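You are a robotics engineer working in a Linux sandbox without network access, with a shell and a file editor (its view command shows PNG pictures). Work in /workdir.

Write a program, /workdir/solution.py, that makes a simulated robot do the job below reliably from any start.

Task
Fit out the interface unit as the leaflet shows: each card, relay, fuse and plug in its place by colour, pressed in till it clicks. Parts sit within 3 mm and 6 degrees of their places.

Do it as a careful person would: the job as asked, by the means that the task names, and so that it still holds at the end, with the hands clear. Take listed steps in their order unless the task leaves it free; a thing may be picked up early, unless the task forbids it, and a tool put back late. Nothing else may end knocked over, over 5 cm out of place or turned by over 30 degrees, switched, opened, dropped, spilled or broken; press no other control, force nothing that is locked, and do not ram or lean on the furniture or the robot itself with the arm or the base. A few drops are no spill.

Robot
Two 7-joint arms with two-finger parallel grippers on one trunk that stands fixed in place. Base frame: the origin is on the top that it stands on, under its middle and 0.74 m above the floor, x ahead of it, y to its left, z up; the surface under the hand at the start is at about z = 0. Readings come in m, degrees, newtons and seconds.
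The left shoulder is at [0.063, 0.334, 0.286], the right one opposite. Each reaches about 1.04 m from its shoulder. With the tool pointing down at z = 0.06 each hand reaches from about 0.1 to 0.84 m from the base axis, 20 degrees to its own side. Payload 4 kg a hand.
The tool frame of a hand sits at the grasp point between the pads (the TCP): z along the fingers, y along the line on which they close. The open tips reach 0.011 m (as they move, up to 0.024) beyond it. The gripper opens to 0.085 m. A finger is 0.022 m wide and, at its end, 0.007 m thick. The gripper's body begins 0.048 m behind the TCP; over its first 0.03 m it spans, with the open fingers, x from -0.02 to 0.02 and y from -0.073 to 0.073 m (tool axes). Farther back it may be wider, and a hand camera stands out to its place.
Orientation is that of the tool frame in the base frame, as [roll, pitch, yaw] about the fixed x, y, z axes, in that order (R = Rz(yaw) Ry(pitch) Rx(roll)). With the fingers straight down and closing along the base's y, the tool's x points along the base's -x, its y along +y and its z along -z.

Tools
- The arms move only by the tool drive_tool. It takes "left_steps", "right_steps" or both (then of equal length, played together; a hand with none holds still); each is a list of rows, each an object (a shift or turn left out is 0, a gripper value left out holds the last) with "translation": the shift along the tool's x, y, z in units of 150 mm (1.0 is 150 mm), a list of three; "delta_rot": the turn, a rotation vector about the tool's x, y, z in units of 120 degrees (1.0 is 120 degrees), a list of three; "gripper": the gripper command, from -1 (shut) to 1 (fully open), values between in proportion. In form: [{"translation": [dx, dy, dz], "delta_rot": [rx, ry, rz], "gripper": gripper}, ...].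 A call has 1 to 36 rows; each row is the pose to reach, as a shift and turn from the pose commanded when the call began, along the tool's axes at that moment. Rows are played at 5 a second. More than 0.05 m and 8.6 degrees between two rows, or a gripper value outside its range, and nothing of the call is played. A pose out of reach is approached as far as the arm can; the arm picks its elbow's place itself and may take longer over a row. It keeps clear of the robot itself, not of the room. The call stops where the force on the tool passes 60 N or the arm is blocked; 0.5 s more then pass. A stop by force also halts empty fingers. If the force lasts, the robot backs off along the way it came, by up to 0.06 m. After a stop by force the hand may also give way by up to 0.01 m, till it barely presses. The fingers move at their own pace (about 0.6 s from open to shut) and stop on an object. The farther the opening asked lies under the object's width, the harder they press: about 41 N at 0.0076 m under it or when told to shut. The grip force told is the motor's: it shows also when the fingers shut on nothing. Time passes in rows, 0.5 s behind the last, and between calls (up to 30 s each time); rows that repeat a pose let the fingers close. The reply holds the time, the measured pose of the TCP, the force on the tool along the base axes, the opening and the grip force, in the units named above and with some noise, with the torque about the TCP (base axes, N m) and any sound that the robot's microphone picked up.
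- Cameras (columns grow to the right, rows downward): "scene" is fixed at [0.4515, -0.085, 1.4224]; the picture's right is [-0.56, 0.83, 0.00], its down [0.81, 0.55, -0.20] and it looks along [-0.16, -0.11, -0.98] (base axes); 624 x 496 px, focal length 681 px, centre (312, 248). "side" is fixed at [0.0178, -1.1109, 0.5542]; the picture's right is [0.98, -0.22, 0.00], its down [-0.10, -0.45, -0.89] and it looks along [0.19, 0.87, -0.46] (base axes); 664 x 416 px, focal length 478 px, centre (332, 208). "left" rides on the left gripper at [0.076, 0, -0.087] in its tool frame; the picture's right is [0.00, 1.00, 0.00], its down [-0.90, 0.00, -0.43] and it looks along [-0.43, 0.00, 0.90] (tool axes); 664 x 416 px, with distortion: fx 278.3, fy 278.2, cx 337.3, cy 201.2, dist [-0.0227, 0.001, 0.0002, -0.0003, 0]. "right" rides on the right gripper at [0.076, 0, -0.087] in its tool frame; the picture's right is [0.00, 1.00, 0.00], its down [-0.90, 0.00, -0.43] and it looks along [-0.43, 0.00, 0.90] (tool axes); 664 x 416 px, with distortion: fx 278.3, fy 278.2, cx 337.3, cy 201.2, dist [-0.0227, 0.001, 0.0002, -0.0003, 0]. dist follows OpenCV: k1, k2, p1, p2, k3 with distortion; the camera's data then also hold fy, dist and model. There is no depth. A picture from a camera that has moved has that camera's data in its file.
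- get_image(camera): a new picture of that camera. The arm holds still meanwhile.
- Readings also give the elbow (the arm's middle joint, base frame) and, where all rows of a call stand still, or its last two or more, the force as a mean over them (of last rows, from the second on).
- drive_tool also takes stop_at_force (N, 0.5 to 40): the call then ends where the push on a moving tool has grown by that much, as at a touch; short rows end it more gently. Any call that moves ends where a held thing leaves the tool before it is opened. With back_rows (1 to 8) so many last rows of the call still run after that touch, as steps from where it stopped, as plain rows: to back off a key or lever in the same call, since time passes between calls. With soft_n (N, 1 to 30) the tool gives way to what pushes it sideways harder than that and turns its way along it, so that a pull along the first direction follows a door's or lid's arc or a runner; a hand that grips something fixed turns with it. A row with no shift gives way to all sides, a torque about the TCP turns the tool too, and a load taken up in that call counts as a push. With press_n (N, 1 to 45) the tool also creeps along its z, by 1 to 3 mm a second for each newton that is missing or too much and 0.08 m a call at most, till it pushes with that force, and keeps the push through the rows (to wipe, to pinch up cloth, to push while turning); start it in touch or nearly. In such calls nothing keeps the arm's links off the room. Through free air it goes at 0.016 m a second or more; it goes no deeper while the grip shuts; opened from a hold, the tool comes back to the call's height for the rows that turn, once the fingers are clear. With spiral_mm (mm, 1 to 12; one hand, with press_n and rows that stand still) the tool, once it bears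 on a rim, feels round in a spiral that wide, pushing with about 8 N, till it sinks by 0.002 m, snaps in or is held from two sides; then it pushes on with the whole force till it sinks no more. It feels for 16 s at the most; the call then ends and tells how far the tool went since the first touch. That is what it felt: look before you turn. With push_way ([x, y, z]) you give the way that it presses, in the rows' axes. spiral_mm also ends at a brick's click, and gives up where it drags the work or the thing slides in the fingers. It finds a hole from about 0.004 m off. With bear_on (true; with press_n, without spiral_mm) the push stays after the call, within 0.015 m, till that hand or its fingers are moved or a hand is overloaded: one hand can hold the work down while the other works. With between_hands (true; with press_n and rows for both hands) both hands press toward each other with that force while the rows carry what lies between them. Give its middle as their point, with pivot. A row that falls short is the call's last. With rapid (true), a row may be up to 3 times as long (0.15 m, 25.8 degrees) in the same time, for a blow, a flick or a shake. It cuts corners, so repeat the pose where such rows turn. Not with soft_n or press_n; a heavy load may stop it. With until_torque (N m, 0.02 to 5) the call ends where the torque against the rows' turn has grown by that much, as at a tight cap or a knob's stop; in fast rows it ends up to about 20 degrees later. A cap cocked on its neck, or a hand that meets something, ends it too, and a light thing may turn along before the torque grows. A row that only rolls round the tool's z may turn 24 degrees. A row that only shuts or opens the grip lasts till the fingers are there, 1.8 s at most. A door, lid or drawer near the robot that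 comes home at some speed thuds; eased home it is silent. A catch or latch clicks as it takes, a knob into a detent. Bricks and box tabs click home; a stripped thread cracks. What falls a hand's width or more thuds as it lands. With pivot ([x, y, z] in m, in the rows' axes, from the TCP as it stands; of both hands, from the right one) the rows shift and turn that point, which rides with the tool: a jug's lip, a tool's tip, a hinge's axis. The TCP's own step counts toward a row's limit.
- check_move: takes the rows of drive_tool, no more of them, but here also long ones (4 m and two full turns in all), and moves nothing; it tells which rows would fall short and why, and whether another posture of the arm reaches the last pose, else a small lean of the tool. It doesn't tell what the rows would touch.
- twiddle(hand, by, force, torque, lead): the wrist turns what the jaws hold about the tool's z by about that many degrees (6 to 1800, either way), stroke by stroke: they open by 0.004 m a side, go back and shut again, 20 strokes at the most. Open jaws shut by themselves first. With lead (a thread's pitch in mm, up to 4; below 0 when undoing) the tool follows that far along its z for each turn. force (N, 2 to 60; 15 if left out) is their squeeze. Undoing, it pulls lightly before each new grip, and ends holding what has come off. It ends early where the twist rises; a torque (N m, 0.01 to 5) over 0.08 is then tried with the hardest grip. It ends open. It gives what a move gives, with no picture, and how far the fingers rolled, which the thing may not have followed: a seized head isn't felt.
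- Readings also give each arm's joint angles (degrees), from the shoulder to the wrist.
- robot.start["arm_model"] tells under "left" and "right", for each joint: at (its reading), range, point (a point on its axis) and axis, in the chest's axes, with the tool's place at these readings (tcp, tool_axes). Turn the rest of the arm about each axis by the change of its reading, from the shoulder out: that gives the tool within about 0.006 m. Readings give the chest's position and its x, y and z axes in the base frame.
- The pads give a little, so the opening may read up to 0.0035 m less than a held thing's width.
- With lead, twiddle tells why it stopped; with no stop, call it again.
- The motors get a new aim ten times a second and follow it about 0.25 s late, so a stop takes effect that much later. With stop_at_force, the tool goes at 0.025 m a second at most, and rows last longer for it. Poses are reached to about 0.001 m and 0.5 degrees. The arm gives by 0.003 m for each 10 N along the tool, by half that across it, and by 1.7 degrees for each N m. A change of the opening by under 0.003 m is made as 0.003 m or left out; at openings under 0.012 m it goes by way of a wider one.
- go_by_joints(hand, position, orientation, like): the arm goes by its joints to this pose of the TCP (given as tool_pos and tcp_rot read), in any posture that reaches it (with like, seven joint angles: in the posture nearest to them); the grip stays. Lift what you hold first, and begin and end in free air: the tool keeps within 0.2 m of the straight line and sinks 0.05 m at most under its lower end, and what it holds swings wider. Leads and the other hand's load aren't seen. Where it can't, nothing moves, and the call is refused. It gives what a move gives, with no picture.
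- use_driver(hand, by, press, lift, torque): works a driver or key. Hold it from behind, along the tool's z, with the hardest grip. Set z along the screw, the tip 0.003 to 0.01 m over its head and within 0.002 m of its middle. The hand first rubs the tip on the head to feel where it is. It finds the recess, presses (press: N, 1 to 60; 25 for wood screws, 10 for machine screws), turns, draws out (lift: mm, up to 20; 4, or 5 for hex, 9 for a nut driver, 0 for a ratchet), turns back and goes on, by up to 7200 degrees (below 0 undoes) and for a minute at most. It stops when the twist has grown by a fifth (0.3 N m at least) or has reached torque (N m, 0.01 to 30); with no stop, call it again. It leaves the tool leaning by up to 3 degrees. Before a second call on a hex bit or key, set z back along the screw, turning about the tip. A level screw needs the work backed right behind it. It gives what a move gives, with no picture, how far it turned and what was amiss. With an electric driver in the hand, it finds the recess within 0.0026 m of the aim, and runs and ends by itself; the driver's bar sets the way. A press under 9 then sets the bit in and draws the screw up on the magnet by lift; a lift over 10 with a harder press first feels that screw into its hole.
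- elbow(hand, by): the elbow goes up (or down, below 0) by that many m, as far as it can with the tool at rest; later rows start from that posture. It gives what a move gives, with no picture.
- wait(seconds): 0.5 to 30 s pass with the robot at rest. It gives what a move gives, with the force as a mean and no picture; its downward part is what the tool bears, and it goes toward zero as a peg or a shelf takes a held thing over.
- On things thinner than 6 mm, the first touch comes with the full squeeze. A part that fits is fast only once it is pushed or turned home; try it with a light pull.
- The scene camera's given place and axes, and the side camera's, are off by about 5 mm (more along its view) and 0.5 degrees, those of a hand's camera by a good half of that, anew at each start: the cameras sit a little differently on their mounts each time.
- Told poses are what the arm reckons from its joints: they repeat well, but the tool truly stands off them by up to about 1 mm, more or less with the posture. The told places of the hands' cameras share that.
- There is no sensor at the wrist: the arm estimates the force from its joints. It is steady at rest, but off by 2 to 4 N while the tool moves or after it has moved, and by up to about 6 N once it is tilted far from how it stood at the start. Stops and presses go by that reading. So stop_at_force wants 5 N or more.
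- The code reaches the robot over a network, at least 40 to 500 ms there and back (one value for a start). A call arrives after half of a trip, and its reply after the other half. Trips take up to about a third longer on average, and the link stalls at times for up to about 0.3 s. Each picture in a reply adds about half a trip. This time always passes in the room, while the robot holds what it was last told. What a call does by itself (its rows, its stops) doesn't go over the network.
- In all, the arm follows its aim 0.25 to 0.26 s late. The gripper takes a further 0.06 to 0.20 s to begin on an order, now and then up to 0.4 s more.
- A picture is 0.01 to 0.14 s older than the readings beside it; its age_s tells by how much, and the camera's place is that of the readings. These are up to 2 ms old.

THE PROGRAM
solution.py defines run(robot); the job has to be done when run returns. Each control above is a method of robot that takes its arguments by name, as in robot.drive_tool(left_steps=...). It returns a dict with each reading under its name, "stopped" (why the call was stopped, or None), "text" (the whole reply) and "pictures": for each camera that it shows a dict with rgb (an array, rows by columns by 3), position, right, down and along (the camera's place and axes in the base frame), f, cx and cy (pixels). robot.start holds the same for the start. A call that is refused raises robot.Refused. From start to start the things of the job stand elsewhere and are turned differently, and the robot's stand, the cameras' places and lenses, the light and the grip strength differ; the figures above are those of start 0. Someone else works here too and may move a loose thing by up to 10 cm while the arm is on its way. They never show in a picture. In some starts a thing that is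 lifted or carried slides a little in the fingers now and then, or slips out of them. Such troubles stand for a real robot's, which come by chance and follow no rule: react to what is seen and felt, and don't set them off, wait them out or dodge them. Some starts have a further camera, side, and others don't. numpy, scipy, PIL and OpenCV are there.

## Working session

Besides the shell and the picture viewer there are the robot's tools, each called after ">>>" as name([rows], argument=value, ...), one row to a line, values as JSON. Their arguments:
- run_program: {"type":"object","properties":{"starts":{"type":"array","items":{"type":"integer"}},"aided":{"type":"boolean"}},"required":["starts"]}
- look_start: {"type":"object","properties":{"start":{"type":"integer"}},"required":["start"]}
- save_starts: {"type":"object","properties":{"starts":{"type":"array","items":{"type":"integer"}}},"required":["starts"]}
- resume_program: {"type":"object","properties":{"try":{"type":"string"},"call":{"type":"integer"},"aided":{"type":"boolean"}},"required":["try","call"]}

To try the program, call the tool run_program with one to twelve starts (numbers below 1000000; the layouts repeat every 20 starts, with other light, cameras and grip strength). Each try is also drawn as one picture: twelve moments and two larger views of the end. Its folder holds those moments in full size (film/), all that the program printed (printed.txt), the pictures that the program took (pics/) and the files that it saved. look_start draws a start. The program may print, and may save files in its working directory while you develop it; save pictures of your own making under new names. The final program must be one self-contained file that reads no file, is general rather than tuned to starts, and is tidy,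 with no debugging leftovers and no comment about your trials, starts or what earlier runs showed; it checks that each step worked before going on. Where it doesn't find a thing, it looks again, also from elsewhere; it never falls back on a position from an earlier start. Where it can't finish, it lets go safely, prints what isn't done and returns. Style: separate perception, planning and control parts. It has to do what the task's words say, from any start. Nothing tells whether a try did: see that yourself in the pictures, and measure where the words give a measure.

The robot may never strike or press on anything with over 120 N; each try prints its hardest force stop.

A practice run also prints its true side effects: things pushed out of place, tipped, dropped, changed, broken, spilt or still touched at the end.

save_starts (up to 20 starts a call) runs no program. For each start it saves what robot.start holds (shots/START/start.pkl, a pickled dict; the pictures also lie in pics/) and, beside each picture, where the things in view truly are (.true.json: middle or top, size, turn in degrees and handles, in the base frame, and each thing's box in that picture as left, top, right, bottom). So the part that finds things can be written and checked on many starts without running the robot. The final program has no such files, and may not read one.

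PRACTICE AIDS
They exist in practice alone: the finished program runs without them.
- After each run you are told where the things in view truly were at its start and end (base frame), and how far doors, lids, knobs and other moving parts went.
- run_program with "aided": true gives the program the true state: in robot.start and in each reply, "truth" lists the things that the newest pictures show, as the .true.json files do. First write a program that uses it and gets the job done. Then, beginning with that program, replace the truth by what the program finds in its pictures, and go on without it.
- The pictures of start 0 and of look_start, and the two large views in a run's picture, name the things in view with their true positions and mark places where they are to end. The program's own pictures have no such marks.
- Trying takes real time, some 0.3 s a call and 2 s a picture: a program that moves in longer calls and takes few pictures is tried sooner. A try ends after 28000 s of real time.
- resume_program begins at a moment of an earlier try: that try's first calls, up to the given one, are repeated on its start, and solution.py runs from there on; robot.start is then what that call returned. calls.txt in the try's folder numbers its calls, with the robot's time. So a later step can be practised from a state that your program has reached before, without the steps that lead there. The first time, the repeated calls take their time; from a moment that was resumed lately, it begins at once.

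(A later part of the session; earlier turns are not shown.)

```bash
cd /workdir && cat dev/src/23_find.py dev/src/30_kin.py
```

```text
# ======================================================================================================================
# Perception: finding the things of the job
# ======================================================================================================================


@dataclass(eq=False)
class Part:
    kind: Kind
    colour: str
    pose: np.ndarray
    loose: bool = False   # it does not stand in a pocket, slot or socket
    stray: bool = False   # it is loose and has come to rest on or against something else than the bench

    def __str__(self):
        return f"{self.colour} {self.kind.name}"

    @property
    def centre(self):
        return apply(self.pose, self.kind.middle)

    @property
    def bulk(self):
        return self.kind.solids.at(self.pose)


def best_of(fits):
    return max(fits, key=lambda fit: fit.merit)


def locate_unit(view):
    return refit_unit(view, search_widely([view], UNIT, flat_pose(320, 0, -90), (200, 400), 180, 28, blockers=ROBOT_BULK))


def refit_unit(view, pose):
    """Fits the unit with a camera that is not calibrated yet, so that it may seem a little too near, far or tilted."""
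    line = unit(pose[:3, 3] - view.eye)
    return max((fit_upright([view], UNIT, shift(*depth * line) @ pose, 4, 1, 4, 0.5, reaches=(4, 3, 2.5, 2, 1.5))
                for depth in (-7, 0, 7)), key=lambda fit: fit.support)


def relocate_unit(view, pose):
    """Fits the unit near a known pose, also after a search around it, as the camera may be too far off for a fit."""
    found = search([view], UNIT, swivelled(pose, np.arange(-3, 3.1, 0.5)), 20, 28, 1.5)[0][1]
    return max((refit_unit(view, guess) for guess in (pose, found)), key=lambda fit: fit.support)


def calibrate(views, pose):
    """Calibrates the views' camera on the unit. Returns the unit's pose, or None if too few views agree on one."""
    for fit_unit in (relocate_unit, refit_unit):
        fits = [fit_unit(view, pose) for view in views]
        least = max(0.5, 0.8 * max(fit.support for fit in fits))
        good = [(view, fit) for view, fit in zip(views, fits) if fit.support > least]
        if len(good) < 3:
            return None
        pose, misfit = correct_mount(*zip(*good))
    return pose if misfit < 0.6 else None


def locate(views, shape, near, radius, swivel, level, blockers, paint=None):
    """The pose of a large thing that stands on the bench within the radius of a pose; None if it does not show."""
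    guess = search_widely(views, shape, near, radius, swivel, level, blockers=blockers, paint=paint)
    fit = fit_upright(views, shape, guess, 4, 1.5, blockers=blockers, paint=paint)
    return fit.pose if fit.support > 0.2 and fit.agreement > 0.5 else None


def read_leaflet(view, leaflet):
    """The colour for each socket, from the drawing of the finished unit; None if it does not show clearly."""
    nudges = np.array(list(itertools.product(np.arange(-6, 6.1, 0.5), np.arange(-6, 6.1, 0.5), [0])))
    tables = {kind: [] for kind in COLOURS}
    for kind, seat in SOCKETS:
        patch = kind.solids[kind.finishes.index("paint")].surface()[0] * (0.6, 0.9, 0)
        points = apply(leaflet @ PLAN, nudges[:, None] + apply(seat, np.unique(patch, axis=0)) * (PLAN_SCALE, PLAN_SCALE, 0))
        if not view.sees(points[len(nudges) // 2]).all():
            return None
        tables[kind].append([view.sample(likeness(view, colour), view.pixels(points)).mean(1) * (colour != "white")
                             for colour in COLOURS[kind]])
    nudge = sum(np.max(table, axis=1).sum(0) for table in tables.values()).argmax()
    colours = []
    for kind, table in tables.items():
        shares = np.array(table)[..., nudge]
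        for row, column in zip(*linear_sum_assignment(-shares)):
            colours.append(COLOURS[kind][column])
            if colours[-1] != "white" and shares[row, column] < max(0.1, shares[row].max()):
                return None
    return colours


def recognise(views, kind, poses, blockers):
    """The part that stands in about one of the poses, in a pocket or slot; None if there is none."""
    fit = best_of(fit_upright(views, kind, pose, 2, 1.5, 0.3, 0.3, paint=COLOURS[kind], blockers=blockers)
                  for pose in poses)
    shares = {colour: agreement(views, kind, fit.pose, colour, blockers) for colour in COLOURS[kind]}
    colour = max(shares, key=shares.get)
    return Part(kind, colour, fit.pose) if fit.support > 0.3 and shares[colour] > 0.45 else None


def parts_in_holder(views, holder, blockers):
    """The holder's pose, the right way round, and the parts that stand in it."""
    holder = best_of(fit_upright(views, HOLDER, holder @ flip, 3, 1.5, paint="rose", blockers=blockers)
                     for flip in HALF_TURNS).pose
    found = [recognise(views, kind, [holder @ seat], blockers + HOLDER.solids.at(holder)) for kind, seat in POCKETS]
    return holder, [part for part in found if part]


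def cards_in_rack(views, rack, slots, blockers):
    """The rack's pose and the cards that stand in it, given the slots that are thought to be filled."""
    rack = fit_upright(views, rack_with_cards(slots), rack, 3, 1.5, paint=COLOURS[CARD], blockers=blockers).pose
    found, stances = [], (HALF_TURNS[:, None] @ CARD_LEANS).reshape(-1, 4, 4)
    for slot in SLOTS:
        around = joined(CARD.solids.at(other) for other in slots if other is not slot) + RACK_BULK
        found.append(recognise(views, CARD, rack @ slot @ stances, blockers + around.at(rack)))
    return rack, [card for card in found if card]


def spot_paint(views, finish, spots, blockers, lookalikes):
    """Places in a grid of spots, clearest first, where the views show a patch of the finish that is not accounted for."""
    cover = np.zeros(spots.shape[:2], np.float32)
    for view in views:
        values = unexplained(view, finish, spots, lookalikes)
        values[values > 0] *= view.sees(spots[values > 0], blockers)
        cover = np.maximum(cover, cv2.blur(values, (7, 7)))
    places = []
    while cover.max() > 0.2 and len(places) < 4:
        places.append(spots[np.unravel_index(cover.argmax(), cover.shape)])
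        cover[np.linalg.norm((spots - places[-1])[..., :2], axis=-1) < 35] = 0
    return places


def identify_loose(views, kind, colour, place, blockers):
    """Fits of a part that rests on the bench near the place, in each way that its colours allow, best first."""
    poses = np.concatenate([shift(*place[:2]) @ turn("z", np.arange(0, 360, 10)) @ rest for rest in kind.rests])
    cell = max(1.0, kind.height / 50)
    matches = search(views, kind, poses, 22 * cell, 12, cell, blockers, colour)
    guesses = kind.distinct([pose for score, pose in matches if score > 0.6 * matches[0][0]], 8)
    fits = [fit_upright(views, kind, pose, 2, 5, paint=colour, blockers=blockers) for pose in guesses]
    return sorted((fit for fit in fits if blockers.gaps(fit.pose @ kind.solids.poses[None], kind.solids)[0] > -2.5),
                  key=lambda fit: -fit.merit)


def identify_stray(views, kind, colour, place, blockers, lookalikes):
    """Fits of a part that has come to rest near the place, on or against anything, best first."""
    centre = paint_centre(views, kind.cue(colour), place, 1.3 * kind.height, blockers, lookalikes)
    guesses = [] if centre is None else search_freely(views, kind, colour, centre, blockers, lookalikes)
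    fits = [fit_edges(views, kind, pose, pose @ shift(*kind.heart), (3, 3, 3, 6, 6, 6), paint=colour, blockers=blockers,
                      reaches=(5, 4, 3, 2.5, 2, 1.5)) for pose in guesses]
    return sorted(fits, key=lambda fit: -fit.merit)


def is_clear_cut(kind, fits, support, lead):
    """Whether the best of the fits is well supported, and those that differ from it stay below a share of its merit."""
    return bool(fits) and fits[0].support > support and fits[0].agreement > 0.5 and all(
        fit.merit < lead * fits[0].merit or kind.alike(fit.pose, fits[0].pose) for fit in fits[1:])


def refit_part(view, part, blockers):
    """Fits a part again from close by, where it may be up to a centimetre from where it was thought to be."""
    level = part.bulk.corners()[..., 2].max() - 4
    guesses = [shift(*nudge) @ part.pose for nudge in ((0, 0), (3, 0), (-3, 0), (0, 3), (0, -3))]
    if part.loose:
        poses = shift(*part.centre) @ turn("z", np.arange(-15, 16, 5)) @ shift(*-part.centre) @ part.pose
        guesses += [pose for _, pose in search([view], part.kind, poses, 10, level, 1, blockers, part.colour)[:2]]
    return best_of(fit_upright([view], part.kind, guess, 2, 2.5, 0.3, 0.2, paint=part.colour, blockers=blockers)
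                   for guess in guesses)


def is_in_place(view, part, blockers):
    """Whether the view shows a fitted part where it should be."""
    fit = fit_upright([view], part.kind, part.pose, 1.5, 2, 1, 1, paint=part.colour, blockers=blockers)
    distance, angle = difference(fit.pose, part.pose)
    return fit.seen > 0.25 and fit.support > 0.3 and fit.agreement > 0.45 and distance < 3 and angle < 6


def swung_to_seam(view, pose, pads):
    """The pose of a held card, swung about the pads till the board ends where the green ends, if that is in view."""
    poses = pads @ turn("y", np.arange(-4, 4.01, 0.1)) @ inverse(pads) @ pose
    seam = CARD_SEAM * (np.sign(apply(inverse(pose), view.eye)[0]), 1, 1)
    points = np.array([apply(swung, seam) for swung in poses])
    green = np.median(view.sample(view.image, view.pixels(points)) * view.camera.gains @ (-0.5, 1, -0.5), axis=1)
    green[~view.sees(points.mean(1), CARD.solids[3].at(pose).grown(1))] = np.nan
    drops = np.nan_to_num(np.convolve(green, np.repeat([-0.1, 0, 0.1], [10, 1, 10]), "valid"))
    return poses[drops.argmax() + 10] if drops.max() > 4.5 else pose


def fit_held(view, part, grip):
    """Fits the part between the fingers. It may have slid down, as it hangs now or as it hung when it was lifted.

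    Only a slide across the line of sight shows, so of these two ways the one is tried that lies more across it.
    """
    pose, pads = view.tool @ inverse(grip), view.tool @ shift(z=finger_tip(view.opening) - 10)
    sight = apply(inverse(pose), view.eye) - part.kind.middle
    up = min(pose[2, :3], part.pose[2, :3], key=lambda way: abs(way @ sight))
    slides = np.arange(0, 13, 1.5)
    fits = [fit_edges([view], part.kind, pose @ shift(*-slide * up), pads, (0.3, 0.5, 0.3, 0.2, 0.3, 0.2),
                      paint=part.colour, reaches=(2.5, 2, 1.5)) for slide in slides]
    merits = np.array([fit.merit * fit.agreement for fit in fits]) * np.exp(-slides / 25)
    fit = fits[merits.argmax() if merits.max() > 1.1 * merits[0] else 0]
    return replace(fit, pose=swung_to_seam(view, fit.pose, pads)) if part.kind is CARD else fit


# ======================================================================================================================
# Perception: what is known about the bench
# ======================================================================================================================


@dataclass
class Bench:
    unit: np.ndarray = None
    leaflet: np.ndarray = None
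    holder: np.ndarray = None
    rack: np.ndarray = None
    parts: list = field(default_factory=list)     # those that wait to be fitted
    fitted: dict = field(default_factory=dict)    # by the number of the socket
    unexplored: Solids = field(default_factory=lambda: box(4000, 4000, (0, 280)))

    def missing(self):
        """The kinds and colours of the parts that are neither fitted nor known to be somewhere."""
        known = [(part.kind, part.colour) for part in self.parts + list(self.fitted.values())]
        return list(Counter((kind, colour) for kind in COLOURS for colour in COLOURS[kind]) - Counter(known))

    def lacks(self, kind):
        return any(own is kind for own, _ in self.missing())

    def filled_slots(self):
        return [slot for slot in SLOTS if any(difference(self.rack @ slot, part.pose)[0] < 12 for part in self.parts)]

    def in_unit(self, without=None):
        """The unit as it looks, with the parts that are in it."""
        return UNIT.solids.at(self.unit) + joined(part.bulk for part in self.fitted.values() if part is not without)

    def things(self, without=None):
        """All that stands on the bench and may hide something."""
        fixtures = ((UNIT_BULK, self.unit), (LEAFLET_BULK, self.leaflet), (HOLDER.solids, self.holder),
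                    (RACK_BULK, self.rack))
        return (ROBOT_BULK + joined(bulk.at(pose) for bulk, pose in fixtures if pose is not None)
                + joined(part.bulk for part in self.parts + list(self.fitted.values()) if part is not without))

    def obstacles(self, without=None):
        borders = BENCH_BORDERS.at(flat_pose(320, -185, -90) if self.unit is None else self.unit)
        return self.things(without) + BENCH_TOP + borders + self.unexplored

    def lookalikes(self, colours):
        """The known things that show any of the colours."""
        parts = [part.bulk for part in self.parts + list(self.fitted.values())
                 if set(colours) & {*part.kind.cue(part.colour), "blue" if part.kind is CARD else None}]
        backplane = BACKPLANE.at(self.unit) if "green" in colours else Solids()
        return (joined(parts) + backplane + LEAFLET_BULK[:1].at(self.leaflet) + ROBOT_BULK).grown(3)

    def spots(self, cell, level=0.0):
        """A level grid over the bench top."""
        xs, ys = np.meshgrid(*(np.arange(*span, cell) for span in BENCH_AREA))
        return apply(self.unit, np.stack([xs, ys, np.full(xs.shape, level)], axis=-1))

    def ledges(self, cell, level):
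        """A grid over the bench top and over all that stands on it, the given level above either."""
        spots, things = self.spots(cell, 140.0), self.things() + BENCH_TOP
        drops = np.array([things.entries(row, -UP[None]).min(0) for row in spots])
        return spots - (np.clip(drops, 0, 140) - level)[..., None] * UP


# ======================================================================================================================
# Planning: arm postures and routes
# ======================================================================================================================

ELBOW_SWINGS = np.array([0, -15, 15, -30, 30, -45, 45, -60, 60])
PARKED = np.array([8.0, -5, 0, 45, 0, 45, 0])   # raised, and turned in a little to keep off the wall


def parked_like(posture):
    """The parked posture with the hand rolled as in the given one."""
    return np.r_[PARKED[:6], posture[6]]


def zyz_angles(rotations, flip):
    """Angles of turns about z, y and z that make up the rotations; flip (1 or -1) is the sign of the middle one."""
    first = np.arctan2(flip * rotations[..., 1, 2], flip * rotations[..., 0, 2])
    middle = flip * np.arccos(np.clip(rotations[..., 2, 2], -1, 1))
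    last = np.arctan2(flip * rotations[..., 2, 1], -flip * rotations[..., 2, 0])
    return np.degrees(np.stack([first, middle, last], axis=-1))


class Kinematics:
    """One arm: three joints at the shoulder, one at the elbow and three at the wrist."""

    def __init__(self, model, chest):
        self.limits = np.array(model["range"], float)
        self.axes, self.points = np.zeros((7, 3)), np.zeros((7, 3))
        moved = np.eye(4)
        for i, reading in enumerate(model["at"]):
            back = inverse(moved) @ chest
            self.axes[i] = unit(back[:3, :3] @ model["axis"][i])
            self.points[i] = apply(back, 1000 * np.array(model["point"][i]))
            moved = moved @ self.joint_motion(i, np.array([reading]))[0]
        tool_axes = Rotation.from_matrix(np.array(model["tool_axes"]).T).as_matrix()
        self.home = inverse(moved) @ chest @ pose_of(tool_axes, 1000 * np.array(model["tcp"]))
        self.signs = np.sign(self.axes.sum(1))
        heights = np.r_[self.points[[1, 3, 5], 2], self.home[2, 3]]
        self.shoulder = np.r_[self.points[0, :2], heights[0]]
        self.upper, self.fore, self.hand = np.diff(heights)
        self.links = joined(box(0, 0, span, radius).at(shift(*self.points[joint]))
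                            for joint, span, radius in ((1, (170, self.upper), 60), (3, (0, self.fore), 56)))

    def joint_motion(self, joint, angles):
        rotations = Rotation.from_rotvec(np.outer(angles, self.axes[joint]), degrees=True).as_matrix()
        return pose_of(rotations, self.points[joint] - rotations @ self.points[joint])

    def forward(self, postures):
        """The tool's poses and the poses of the two long links, for rows of joint angles."""
        postures = np.atleast_2d(postures)
        chain = list(itertools.accumulate((self.joint_motion(i, postures[:, i]) for i in range(7)), np.matmul))
        return chain[6] @ self.home, np.stack([chain[2], chain[4]], axis=1) @ self.links.poses

    def tool(self, posture):
        return self.forward(posture)[0][0]

    def postures(self, tools):
        """Joint angles (tools x options x 7) for the elbow swings and both wrist bends, and how strained each is."""
        span = tools[:, None, :3, 3] - self.hand * tools[:, None, :3, 2] - self.shoulder
        distance, ahead = np.linalg.norm(span, axis=-1, keepdims=True), unit(span)
        along = np.clip((distance ** 2 + self.upper ** 2 - self.fore ** 2) / (2 * distance), -self.upper, self.upper)
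        aside = unit(np.cross(UP, ahead))
        swing = np.radians(ELBOW_SWINGS)[:, None]
        outward = np.cross(ahead, aside) * np.cos(swing) + aside * np.sin(swing)
        upper = (ahead * along + outward * np.sqrt(self.upper ** 2 - along ** 2)) / self.upper
        hinge = np.cross(outward, ahead)
        bend = np.degrees(np.arccos(np.clip((upper * unit(span - self.upper * upper)).sum(-1), -1, 1)))
        frames = np.stack([np.cross(hinge, upper), hinge, upper], axis=-1)
        forward, backward = zyz_angles(frames, 1), zyz_angles(frames, -1)
        shoulder = np.where(np.abs(forward[..., 2:]) <= 90, forward, backward)
        forearm = frames @ turn("y", bend)[..., :3, :3]
        wrist = np.swapaxes(forearm, -1, -2) @ tools[:, None, :3, :3] @ self.home[:3, :3].T
        angles = np.concatenate([np.concatenate([shoulder, bend[..., None], zyz_angles(wrist, flip)], axis=-1)
                                 for flip in (1, -1)], axis=1) * self.signs
        room = np.minimum(angles - self.limits[:, 0], self.limits[:, 1] - angles) - (10, 4, 10, 2, 10, 4, 8)
        room[..., 3] = np.minimum(room[..., 3], angles[..., 3] - 22)
        strain = (np.exp(-np.maximum(room, 0) / 6).sum(-1) + np.tile(np.abs(ELBOW_SWINGS), 2) / 90
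                  + np.abs(angles[..., 4]) / 180)
        return angles, np.where(room.min(-1) > 0, strain, np.inf)

    def best_postures(self, tools, rise, obstacles):
        """For each pose the easiest posture at the top of a straight rise from it, and its cost (inf if none)."""
        low, strain = self.postures(tools)
        high, strain_high = self.postures(raised(tools, rise))
        costs = np.maximum(strain, strain_high)
        costs[np.abs(high - low)[..., 3:].max(-1) > 70] = np.inf
        for postures in (low, high) if rise else (low,):
            left = np.isfinite(costs)
            gaps = obstacles.gaps(self.forward(postures[left])[1], self.links, 50) if left.any() else 0
            costs[left] += np.where(gaps > 10, (50 - gaps) / 60, np.inf)
        best, rows = costs.argmin(1), np.arange(len(tools))
        return high[rows, best], costs[rows, best]

    def reaching(self, posture, goal):
        """The posture near the given one that brings the tool to the goal, leaning where it has to."""
        weights = np.array([1, 1, 1, 0.7, 0.7, 0.7])
        for _ in range(8):
            tools = self.forward(posture + np.r_[np.zeros((1, 7)), np.eye(7)])[0]
            errors = np.array([twist_of(inverse(goal) @ tool) for tool in tools]) * weights
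            slopes = errors[1:] - errors[0]
            step = np.linalg.solve(slopes @ slopes.T + 0.3 * np.eye(7), -slopes @ errors[0])
            posture = np.clip(posture + np.clip(step, -15, 15), self.limits[:, 0] + 3, self.limits[:, 1] - 1)
        return posture

    def bulk(self, posture, opening):
        tools, links = self.forward(posture)
        return Solids(links[0], self.links.half, self.links.radius) + hand_bulk(opening).at(tools[0])


def waypoints(kinematics, start, goal):
    """Ever more postures by way of which an arm may get from one to the other, and how much room it is to keep."""

    def displaced(offsets, postures=(start, goal, (start + goal) / 2)):
        return [kinematics.reaching(posture, shift(*offset) @ kinematics.tool(posture))
                for offset in offsets for posture in postures]

    nodes = [start, goal] + [np.r_[posture[0], parked_like(posture)[1:]] for posture in (start, goal)]
    nodes += displaced([(0, 0, z) for z in (50, 110, 200)])
    yield nodes, 1.0
    nodes += displaced([(x, y, z) for x, y in ((90, 0), (-70, 0), (30, 90), (30, -90)) for z in (90, 220)])
    nodes += displaced([(0, 0, 350)])
    yield nodes, 1.0
    nodes += displaced([(x, y, 15) for x in (-40, 0, 40) for y in (-40, 0, 40)], (start, goal))
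    yield nodes, 0.5


def plan_route(kinematics, start, goal, load, obstacles):
    """Low postures between which the joints can move evenly while the arm and its load keep clear, or None."""

    def gaps(postures):
        tools, links = kinematics.forward(postures)
        return np.minimum(obstacles.gaps(tools[:, None] @ load.poses, load, 25),
                          obstacles.gaps(links, kinematics.links, 25))

    end_gaps = gaps([start, goal])
    end_points = kinematics.forward([start, goal])[0][:, :3, 3]

    def is_clear(a, b, room):
        postures = np.linspace(a, b, int(np.abs(a - b).max() / 2) + 3)
        away = np.linalg.norm(kinematics.forward(postures)[0][:, None, :3, 3] - end_points, axis=-1)
        return (gaps(postures) >= np.minimum(18 * room, (end_gaps - 1.5 + 0.15 * room ** 2 * away).min(1))).all()

    for nodes, room in waypoints(kinematics, start, goal):
        climbs = np.maximum(kinematics.forward(nodes)[0][:, 2, 3] - end_points[:, 2].max(), 0)
        queue, reached = [(0.0, 0.0, (0,))], set()
        while queue:
            _, length, path = heapq.heappop(queue)
            last = path[-1]
            if last in reached or (len(path) > 1 and not is_clear(nodes[path[-2]], nodes[last], room)):
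                continue
            if last == 1:
                return [nodes[i] for i in path[1:]]
            reached.add(last)
            for i in set(range(len(nodes))) - reached:
                total = length + np.linalg.norm(nodes[i] - nodes[last]) + 10 + 0.2 * climbs[i]
                heapq.heappush(queue, (total + np.linalg.norm(nodes[i] - goal), total, path + (i,)))
    return None


def route_height(kinematics, route):
    """How high the tool gets on a route."""
    return kinematics.forward(np.linspace(route[:-1], route[1:], 10).reshape(-1, 7))[0][:, 2, 3].max()
```

```bash
cd /workdir && cat dev/src/32_look.py dev/src/33_grip.py dev/src/40_arm.py
```

```text
# ======================================================================================================================
# Planning: where to look from
# ======================================================================================================================

VIEW_DIRECTIONS = [(0, 0)] + [(azimuth, slant) for slant in (14, 28, 42) for azimuth in range(0, 360, 45)]
VIEW_POSES = np.array([turn("z", azimuth) @ turn("y", slant) @ turn("z", roll - azimuth) @ turn("x", 180)
                       for azimuth, slant in VIEW_DIRECTIONS for roll in range(0, 360, 30)])


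def patch(centre, width, length=None):
    """A level grid of points around a place."""
    steps = np.linspace(-0.5, 0.5, 5)
    return centre + np.array([(a * width, b * (length or width), 0) for a in steps for b in steps])


def plan_views(arm, points, distance, obstacles, blockers, earlier=(), line=-UP, aslant=False):
    """Postures, best first, in which the camera sees the points unlike the earlier views do.

    It looks about along the given line, or else aslant to it and from a side from which it has not looked before.
    """
    cameras = shift(*points.mean(0)) @ VIEW_POSES @ shift(z=-distance) @ turn("x", -8)
    tools = cameras @ inverse(CAMERA_MOUNT)
    postures, costs = arm.kinematics.best_postures(tools, 0, obstacles)
    bulk = hand_bulk(FULL_OPENING)
    costs[obstacles.gaps(tools[:, None] @ bulk.poses, bulk) < 22] = np.inf
    costs += np.abs(postures - arm.posture).max(1) / 90
    slants = angles_to(VIEW_POSES[:, :3, 2], line)
    if aslant:
        costs += np.abs(slants - 33) / 7
        costs += sum(6 * ramp(angles_to(VIEW_POSES[:, :3, 2], points.mean(0) - view.eye), 50, 10) for view in earlier)
    else:
        costs += slants / 22
    own = fingers(FULL_OPENING) + finger_links(FULL_OPENING)
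    for i in np.flatnonzero(np.isfinite(costs)):
        seen = (arm.camera.frames(arm.camera.pixels(apply(inverse(cameras[i]), points)), 15)
                & ~(own.grown(5).at(tools[i]) + blockers).hide(cameras[i, :3, 3], points))
        costs[i] += 12 * (1 - seen.mean())
        costs[i] += sum(5 * ramp(difference(cameras[i], view.pose)[1], 100, 20) for view in earlier if not aslant)
    return [(costs[i], postures[i], tools[i]) for i in np.argsort(costs)[:6] if np.isfinite(costs[i])]


# ======================================================================================================================
# Planning: grips, and transfers of a part from one place to another
# ======================================================================================================================

GRIP_PLAY = 10.0     # how much wider than a part the fingers are as they come down around it
LEAST_GAP = 2.0      # between the fingers and anything that they must not touch
MOST_TILT = 58.0     # of the tool from the vertical
PRESS_LIFT = 45.0    # from how high the shut fingers come down on a fitted part


@dataclass(eq=False)
class Grip:
    pose: np.ndarray   # of the tool in the part's frame
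    axis: int          # of the part, along which the fingers close
    width: float
    cost: float


@dataclass(eq=False)
class Transfer:
    """A way to take a part to a target pose, with the postures above both ends."""
    part: Part
    arm: "Arm"
    grip: Grip
    target: np.ndarray
    above_source: np.ndarray
    above_target: np.ndarray
    cost: float
    staged: bool = False        # the target is a free place on the bench
    onward: "Transfer" = None   # how the part is meant to get on from there


@lru_cache(maxsize=None)
def grip_table(axis, hold):
    """Tool poses (angles x offsets) that close on a box along an axis, and how much of it the pads then cover."""
    middle = hold.poses[0] @ pose_of(np.roll(np.eye(3), axis - 1, axis=0))
    half = np.roll(hold.half[0], 1 - axis)
    tip = finger_tip(2 * half[1])
    offsets = [(x, 0, depth - tip) for x in range(-14, 15, 2) for depth in np.arange(-4, 16, 1.0)]
    poses = turn("y", np.arange(0, 360, 5))[:, None] @ pose_of(position=offsets)
    section = np.array([(x, 0, z, 1) for x in np.linspace(-0.95, 0.95, 20) * half[0]
                        for z in np.linspace(-0.95, 0.95, 20) * half[2]])
    shares = []
    for row in poses:
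        x, _, z, _ = np.moveaxis(inverse(row) @ section.T, -2, 0)
        shares.append(((np.abs(x) < PAD_WIDTH / 2) & (z < tip) & (z > tip - PAD_LENGTH)).mean(-1))
    return middle @ poses, 4 * half[0] * half[2] * np.array(shares)


def tilts(tools):
    return angles_to(tools[..., :3, 2], -UP)


def way_out(pose, axis):
    """The steepest way along which open fingers can leave a part that they flank along one of its axes."""
    return unit(UP - pose[2, axis] * pose[:3, axis])


def jaws_around(width):
    """The room that the fingers need to come down around a part and close on it."""
    return fingers(width + GRIP_PLAY, width) + finger_links(width + GRIP_PLAY).grown(1.5)


def fitting_grips(part, ends, least_area=40):
    """Grips whose fingers keep clear at all the ends, each of which is a pose of the part with the obstacles there."""
    kind, grips = part.kind, []
    for axis, hold in kind.holds + kind.spare_holds if part.loose else kind.holds:
        slope = max(abs(pose[2, axis]) for pose, _ in ends)
        if slope > 0.8:
            continue
        width = 2 * hold.half[0, axis]
        poses, areas = grip_table(axis, hold)
        leans = np.array([tilts(pose @ poses) for pose, _ in ends])
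        costs = 1.5 * np.log(400 / np.clip(areas, 1, 400)) + 0.5 * ((leans / 45) ** 2).sum(0) + areas / 4000
        costs[(areas < least_area) | (leans > MOST_TILT).any(0)] = np.inf
        jaws = jaws_around(width)
        flanges = kind.solids[kind.solids.half[:, axis] > width / 2 + 3]
        for pose, obstacles in ends:
            around = obstacles.near(apply(pose, kind.middle), 190) + flanges.at(pose)
            for away in (0, 15, 35) if abs(pose[2, axis]) > 0.1 else (0,):
                left = np.isfinite(costs)
                tools = shift(*away * way_out(pose, axis)) @ pose @ poses[left]
                gaps = around.gaps(tools[:, None] @ jaws.poses, jaws, 5)
                costs[left] += np.where(gaps < LEAST_GAP, np.inf, 0 if away else 0.12 * (5 - gaps))
        for row, offset in enumerate(costs.argmin(1)):
            if np.isfinite(costs[row, offset]):
                grips += [Grip(poses[row, offset] @ flip, axis, width, costs[row, offset] + slope) for flip in HALF_TURNS]
    return grips


def reach_costs(arm, grips, poses, lift, obstacles):
    """For a part in each of the poses and each of the grips: the posture above it, and its cost (inf if none)."""
    tools = (poses[:, None] @ np.array([grip.pose for grip in grips])).reshape(-1, 4, 4)
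    postures, costs = arm.kinematics.best_postures(tools, lift, obstacles)
    for height in (0, lift / 2, lift):
        left = np.isfinite(costs)
        gaps = obstacles.gaps(raised(tools[left, None], height) @ HAND_BODY.poses, HAND_BODY, 20)
        costs[left] += np.where(gaps < 6, np.inf, (20 - gaps) / 25)
    widths = np.tile([grip.width for grip in grips], len(poses))
    for width in set(widths):
        left, jaws = np.isfinite(costs) & (widths == width), jaws_around(width)
        costs[left] += np.where(obstacles.gaps(tools[left, None] @ jaws.poses, jaws, 5) < LEAST_GAP, np.inf, 0)
    return postures.reshape(len(poses), len(grips), 7), costs.reshape(len(poses), len(grips))


def transfers(part, arm, grips, targets, obstacles, most=None):
    """The ways in which an arm can take a part to any of the targets, with the given grips or the best few of them."""
    if not grips or not len(targets):
        return []
    (starts,), (costs,) = reach_costs(arm, grips, part.pose[None], part.kind.lift, obstacles)
    costs = costs + [grip.cost for grip in grips]
    chosen = [i for i in np.argsort(costs)[:most] if np.isfinite(costs[i])]
    if not chosen:
        return []
    ends, end_costs = reach_costs(arm, [grips[i] for i in chosen], np.array(targets), part.kind.lift, obstacles)
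    totals = costs[chosen] + end_costs + np.abs(ends - starts[chosen]).max(-1) / 250
    return [Transfer(part, arm, grips[chosen[j]], targets[i], starts[chosen[j]], ends[i, j], totals[i, j])
            for i, j in zip(*np.nonzero(np.isfinite(totals)))]


def free_places(bench, part, count=14):
    """Places on the bench, spread out and as near the part as may be, with room for it and the fingers."""
    spots = bench.spots(20)[5:-5, 5:-5].reshape(-1, 3)
    room = box(0, 0, (0, 40))
    gaps = bench.things(part).gaps(pose_of(position=spots)[:, None] @ room.poses, room, 150)
    costs = np.linalg.norm(spots - part.centre, axis=1) / 4 - np.minimum(gaps, 110)
    costs[(gaps < 0.7 * part.kind.height + 35) | (spots[:, 0] < 130)] = np.inf
    places = []
    while len(places) < count and np.isfinite(costs.min()):
        places.append(spots[costs.argmin()])
        costs[np.linalg.norm(spots - places[-1], axis=1) < 75] = np.inf
    return places


def layouts(places, rest, step):
    """Poses of a part that rests in one way on each of the places, turned in steps of so many degrees."""
    return [shift(*place) @ turn("z", yaw) @ rest for place in places for yaw in range(0, 360, step)]


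def plan_direct(part, seat, bench, workspaces):
    """Transfers straight into the socket. The workspaces give the obstacles for each arm."""
    plans = []
    for target in seat @ part.kind.turns:
        grips = fitting_grips(part, [(part.pose, bench.obstacles(part)), (target, bench.obstacles(part))])
        for arm, obstacles in workspaces.items():
            plans += transfers(part, arm, grips, [target], obstacles)
    return plans


def plan_staged(part, seat, bench, workspaces, rests):
    """Transfers that lay the part on a free place, turned so that it can be taken into the socket from there."""
    places, plans = free_places(bench, part), []
    for rest in rests:
        stages, onward = layouts(places, rest, 30), {}
        grips = fitting_grips(part, [(part.pose, bench.obstacles(part)), (rest, BENCH_TOP)], least_area=12)
        for target in seat @ part.kind.turns if grips else []:
            onward_grips = fitting_grips(part, [(target, bench.obstacles(part)), (rest, BENCH_TOP)])
            for arm, obstacles in workspaces.items():
                for way in transfers(replace(part, pose=target), arm, onward_grips, stages, obstacles, most=4):
                    onward[id(way.target)] = min(way, onward.get(id(way.target), way), key=lambda one: one.cost)
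        good = [way.target for way in sorted(onward.values(), key=lambda way: way.cost)[:40]]
        for arm, obstacles in workspaces.items():
            for way in transfers(part, arm, grips, good, obstacles, most=8):
                then = onward[id(way.target)]
                plans.append(replace(way, cost=then.cost + 0.4 * way.cost + 1, staged=True, onward=then))
    return plans


def plan_clearing(part, bench, workspaces, rests):
    """Transfers that get the part out of a tight spot and onto a free place elsewhere, turned whichever way."""
    places, plans = [place for place in free_places(bench, part, 8) if np.linalg.norm(place - part.centre) > 70], []
    for rest in rests:
        grips = fitting_grips(part, [(part.pose, bench.obstacles(part)), (rest, BENCH_TOP)], least_area=12)
        for arm, obstacles in workspaces.items():
            plans += transfers(part, arm, grips, layouts(places, rest, 60), obstacles, most=4)
    return [replace(plan, cost=0.4 * plan.cost + 10, staged=True) for plan in plans]


def plan_transfers(part, seat, bench, workspaces):
    """Sets of transfers for a part, the more direct ones first, each with the cost up to which it is good enough."""
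    yield plan_direct(part, seat, bench, workspaces), 7.5
    yield plan_staged(part, seat, bench, workspaces, part.kind.lyings), 12
    yield plan_staged(part, seat, bench, workspaces, part.kind.perches), np.inf
    yield plan_clearing(part, bench, workspaces, part.kind.lyings + part.kind.perches), np.inf
    yield plan_clearing(part, bench, workspaces, part.kind.leanings), np.inf


def plan_presses(part, crew):
    """Ways to press on a part's top with shut fingers, best first: the arm, its posture above, and the tool's pose."""
    top = shift(z=part.kind.height + finger_tip(0))
    touches = [Grip(top @ turn("z", yaw) @ turn("x", 180), 0, 0.0, 0.0) for yaw in range(0, 360, 30)]
    options = []
    for arm in crew.arms:
        (postures,), (costs,) = reach_costs(arm, touches, part.pose[None], PRESS_LIFT, crew.workspace(arm, part))
        costs += np.abs(postures - arm.posture).max(1) / 90 + 2 * arm.is_parked
        options += [(cost, arm, posture, part.pose @ touch.pose)
                    for cost, posture, touch in zip(costs, postures, touches) if np.isfinite(cost)]
    return [option[1:] for option in sorted(options, key=lambda option: option[0])]


def carrying_cost(transfer, obstacles):
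    """More the higher the part has to be carried; inf if there is no route for it."""
    start, goal, kinematics = transfer.above_source, transfer.above_target, transfer.arm.kinematics
    laden = hand_bulk(transfer.grip.width) + transfer.part.kind.solids.at(inverse(transfer.grip.pose))
    route = plan_route(kinematics, start, goal, laden, obstacles)
    if not route:
        return np.inf
    climb = route_height(kinematics, [start] + route) - kinematics.forward([start, goal])[0][:, 2, 3].max()
    return max(climb - 70, 0) / 120


def route_cost(transfer, crew):
    """The cost of carrying the part all the way to its socket; inf if an arm cannot get to it or on with it."""
    arm, hand = transfer.arm, hand_bulk(transfer.grip.width + GRIP_PLAY)
    if not plan_route(arm.kinematics, arm.posture, transfer.above_source, hand, crew.workspace(arm)):
        return np.inf
    return sum(carrying_cost(leg, crew.workspace(leg.arm, transfer.part)) for leg in (transfer, transfer.onward) if leg)


def choose_transfer(parts, seat, crew, earlier):
    """The best transfer of one of the parts toward the seat, unlike the earlier ones; None if there is none."""

    def rating(plan):
        alike = [old for old in earlier if old.staged == plan.staged]
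        grips = sum(old.arm is plan.arm and difference(old.grip.pose, plan.grip.pose)[1] < 12 for old in alike)
        places = sum(plan.staged and difference(old.target, plan.target)[0] < 50 for old in alike)
        return (plan.cost + 0.7 * plan.arm.is_parked + 1.2 * grips + 3 * places
                + 2.5 * (plan.part.stray and not plan.staged))

    best, least = None, np.inf
    for sets in zip(*(plan_transfers(part, seat, crew.bench, {arm: crew.workspace(arm, part) for arm in crew.arms})
                      for part in parts)):
        tried = Counter()
        for plan in sorted((plan for plans, _ in sets for plan in plans), key=rating):
            if rating(plan) < least and tried[plan.arm, plan.grip] < 2 and tried.total() < 10:
                tried[plan.arm, plan.grip] += 1
                cost = rating(plan) + route_cost(plan, crew)
                if cost < least:
                    best, least = plan, cost
        if least < sets[0][1]:
            break
    return best


# ======================================================================================================================
# Control: one arm
# ======================================================================================================================

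TOUCH = 9.0         # N, at which a descent stops
LIGHT_PUSH = 18.0   # N, which a part bears on the rim of its socket without turning in the fingers
TOP_PUSH = 26.0     # N, which rights a part that has clicked in aslant
PUSH = 36.0
FIRM_PUSH = 45.0


class Setback(Exception):
    """A step did not work out; the bench has to be looked at again before the next attempt."""


class NoView(Setback):
    """A place cannot be looked at."""


class Hazard(Exception):
    """It is not safe to go on."""


@dataclass
class Load:
    part: Part          # with the pose from which it was taken
    grip: np.ndarray    # the tool's pose in the part's frame, as last seen
    width: float


def row_of(step):
    return {"translation": (step[:3] / 150).tolist(), "delta_rot": (step[3:] / 120).tolist()}


class Arm:
    """One arm with its hand and camera, driven in this program's units."""

    def __init__(self, robot, side):
        self.robot, self.side = robot, side
        start = robot.start
        chest = pose_of(np.array(start["chest axes"], float).T, 1000 * np.array(start["chest position"]))
        self.kinematics = Kinematics(start["arm_model"][side], chest)
        self.camera = Camera.of(start["pictures"][side])
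        self.load = None     # what the fingers hold
        self.unit = None     # the unit's pose as this arm and its camera make it out
        self.bumps = 0       # how often it has run into something unforeseen
        self.read(start)

    def read(self, reply):
        """Takes in the readings of a reply. If the load has gone, the hand lifts off whatever is below it."""
        rotation = Rotation.from_euler("xyz", reply[f"{self.side}_tcp_rot"], degrees=True).as_matrix()
        self.pose = pose_of(rotation, 1000 * np.array(reply[f"{self.side}_tool_pos"]))
        self.posture = np.array(reply[f"{self.side}_joint angles"], float)
        self.opening = 1000 * reply[f"{self.side}_grip_width"]
        if self.load and self.opening < self.load.width - 4:
            part, self.load = self.load.part, None
            self.rise(50)
            raise Setback(f"the {part} has slipped out of the fingers")
        return reply

    @property
    def level(self):
        return self.pose[2, 3]

    @property
    def parking(self):
        return parked_like(self.posture)

    @property
    def is_parked(self):
        return difference(self.pose, self.kinematics.tool(PARKED))[0] < 25

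    def stands_as_in(self, posture):
        """Whether the tool and the links are where the posture puts them; joints that are in line may differ."""
        tools, links = self.kinematics.forward([self.posture, posture])
        return max(difference(*tools)) < 4 and np.abs(links[0] - links[1])[:, :3, 3].max() < 30

    def drive(self, rows, **options):
        try:
            return self.read(self.robot.drive_tool(**{f"{self.side}_steps": rows}, **options))
        except self.robot.Refused as refusal:
            raise Setback(f"a move of the {self.side} arm was refused: {refusal}") from refusal

    def picture(self):
        picture = self.robot.get_image(camera=self.side)["pictures"][self.side]
        return View(self.camera, picture["rgb"], camera_pose(picture), self.pose, self.opening)

    def swing(self, posture):
        """Moves the joints evenly to a posture. Tells whether the arm kept to the postures that were meant."""
        legs = int(np.abs(posture - self.posture)[:6].max() / 50) + 1
        for step in np.linspace(self.posture, posture, legs + 1)[1:]:
            pose = self.kinematics.tool(step)
            angles = Rotation.from_matrix(pose[:3, :3]).as_euler("xyz", degrees=True)
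            try:
                self.check_way(self.read(self.robot.go_by_joints(hand=self.side, position=(pose[:3, 3] / 1000).tolist(),
                                                                 orientation=angles.tolist(), like=step.tolist())))
            except self.robot.Refused:
                self.trace(step)
            if np.abs(self.posture - step).max() > 25:
                return False
        return True

    def trace(self, posture):
        """Leads the tool along the curve that it would take if the joints moved evenly to the posture."""
        count = int(np.abs(posture - self.posture) @ (2, 2, 2, 2, 1, 1, 1) / 5) + 2
        curve = self.kinematics.forward(np.linspace(self.posture, posture, count))[0]
        for first in range(0, count - 1, 36):
            steps = inverse(curve[first]) @ curve[first + 1:first + 37]
            self.check_way(self.drive([row_of(twist_of(step)) for step in steps]))

    def check_way(self, reply):
        if reply["stopped"]:
            self.bumps += "held thing" not in reply["stopped"]
            raise (Setback if self.bumps < 3 else Hazard)(f"the {self.side} arm was stopped on its way")

    def move(self, pose, stride=20.0, **options):
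        """Moves the tool along a straight line. Tells whether it arrived."""
        step = twist_of(inverse(self.pose) @ pose)
        count = min(int(max(np.linalg.norm(step[:3]) / stride, np.linalg.norm(step[3:]) / 4)) + 1, 36)
        reply = self.drive([row_of(step * (i + 1) / count) for i in range(count)], **options)
        distance, angle = difference(self.pose, pose)
        return not reply["stopped"] and distance < 2.5 and angle < 1.5

    def descend(self, pose):
        """Moves gently, up to a touch that is felt twice. Tells whether it arrived."""
        return any(self.move(pose, 5, stop_at_force=TOUCH) for _ in range(2))

    def rise(self, height):
        """Moves straight up, in two goes where a push has left the commanded pose lower than the tool."""
        goal = raised(self.pose, height)
        if not self.move(goal, 12):
            self.move(goal, 12)

    def press(self, force, **options):
        """Pushes straight down with that force. Tells whether something clicked."""
        reply = self.drive([{}] * 10, press_n=force, push_way=(-self.pose[2, :3]).tolist(), **options)
        return "snap" in reply.get("heard", "")

    def push_in(self, goal):
        """Lowers the load into a socket and presses it home, where the tool is at the goal. Tells whether it clicked.

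        On the rim of the socket it feels around for the opening; a load that catches well above it is not forced.
        """
        kind = self.load.part.kind
        rim = goal[2, 3] + kind.foot
        self.move(raised(goal, kind.entry + 18))
        if self.descend(raised(goal, kind.entry + 3)):
            self.descend(raised(goal, kind.foot + 2))
        if self.press(LIGHT_PUSH) or (self.level < rim - 3 and self.press(PUSH)):
            return True
        for reach, force in ((3, PUSH), (3, PUSH), (5, FIRM_PUSH)):
            if self.level < rim + 16 and self.press(PUSH, spiral_mm=reach):
                return True
            if self.level < rim - 2.5 and self.press(force):
                return True
        return False

    def open_to(self, opening):
        if abs(opening - self.opening) > 1.5:
            self.drive([{"gripper": float(np.clip(2 * opening / FULL_OPENING - 1, -1, 1))}])

    def hand(self):
        """The hand and what it holds, in the tool's frame."""
        held = self.load.part.kind.solids.at(inverse(self.load.grip)) if self.load else Solids()
        return hand_bulk(self.opening) + held
```

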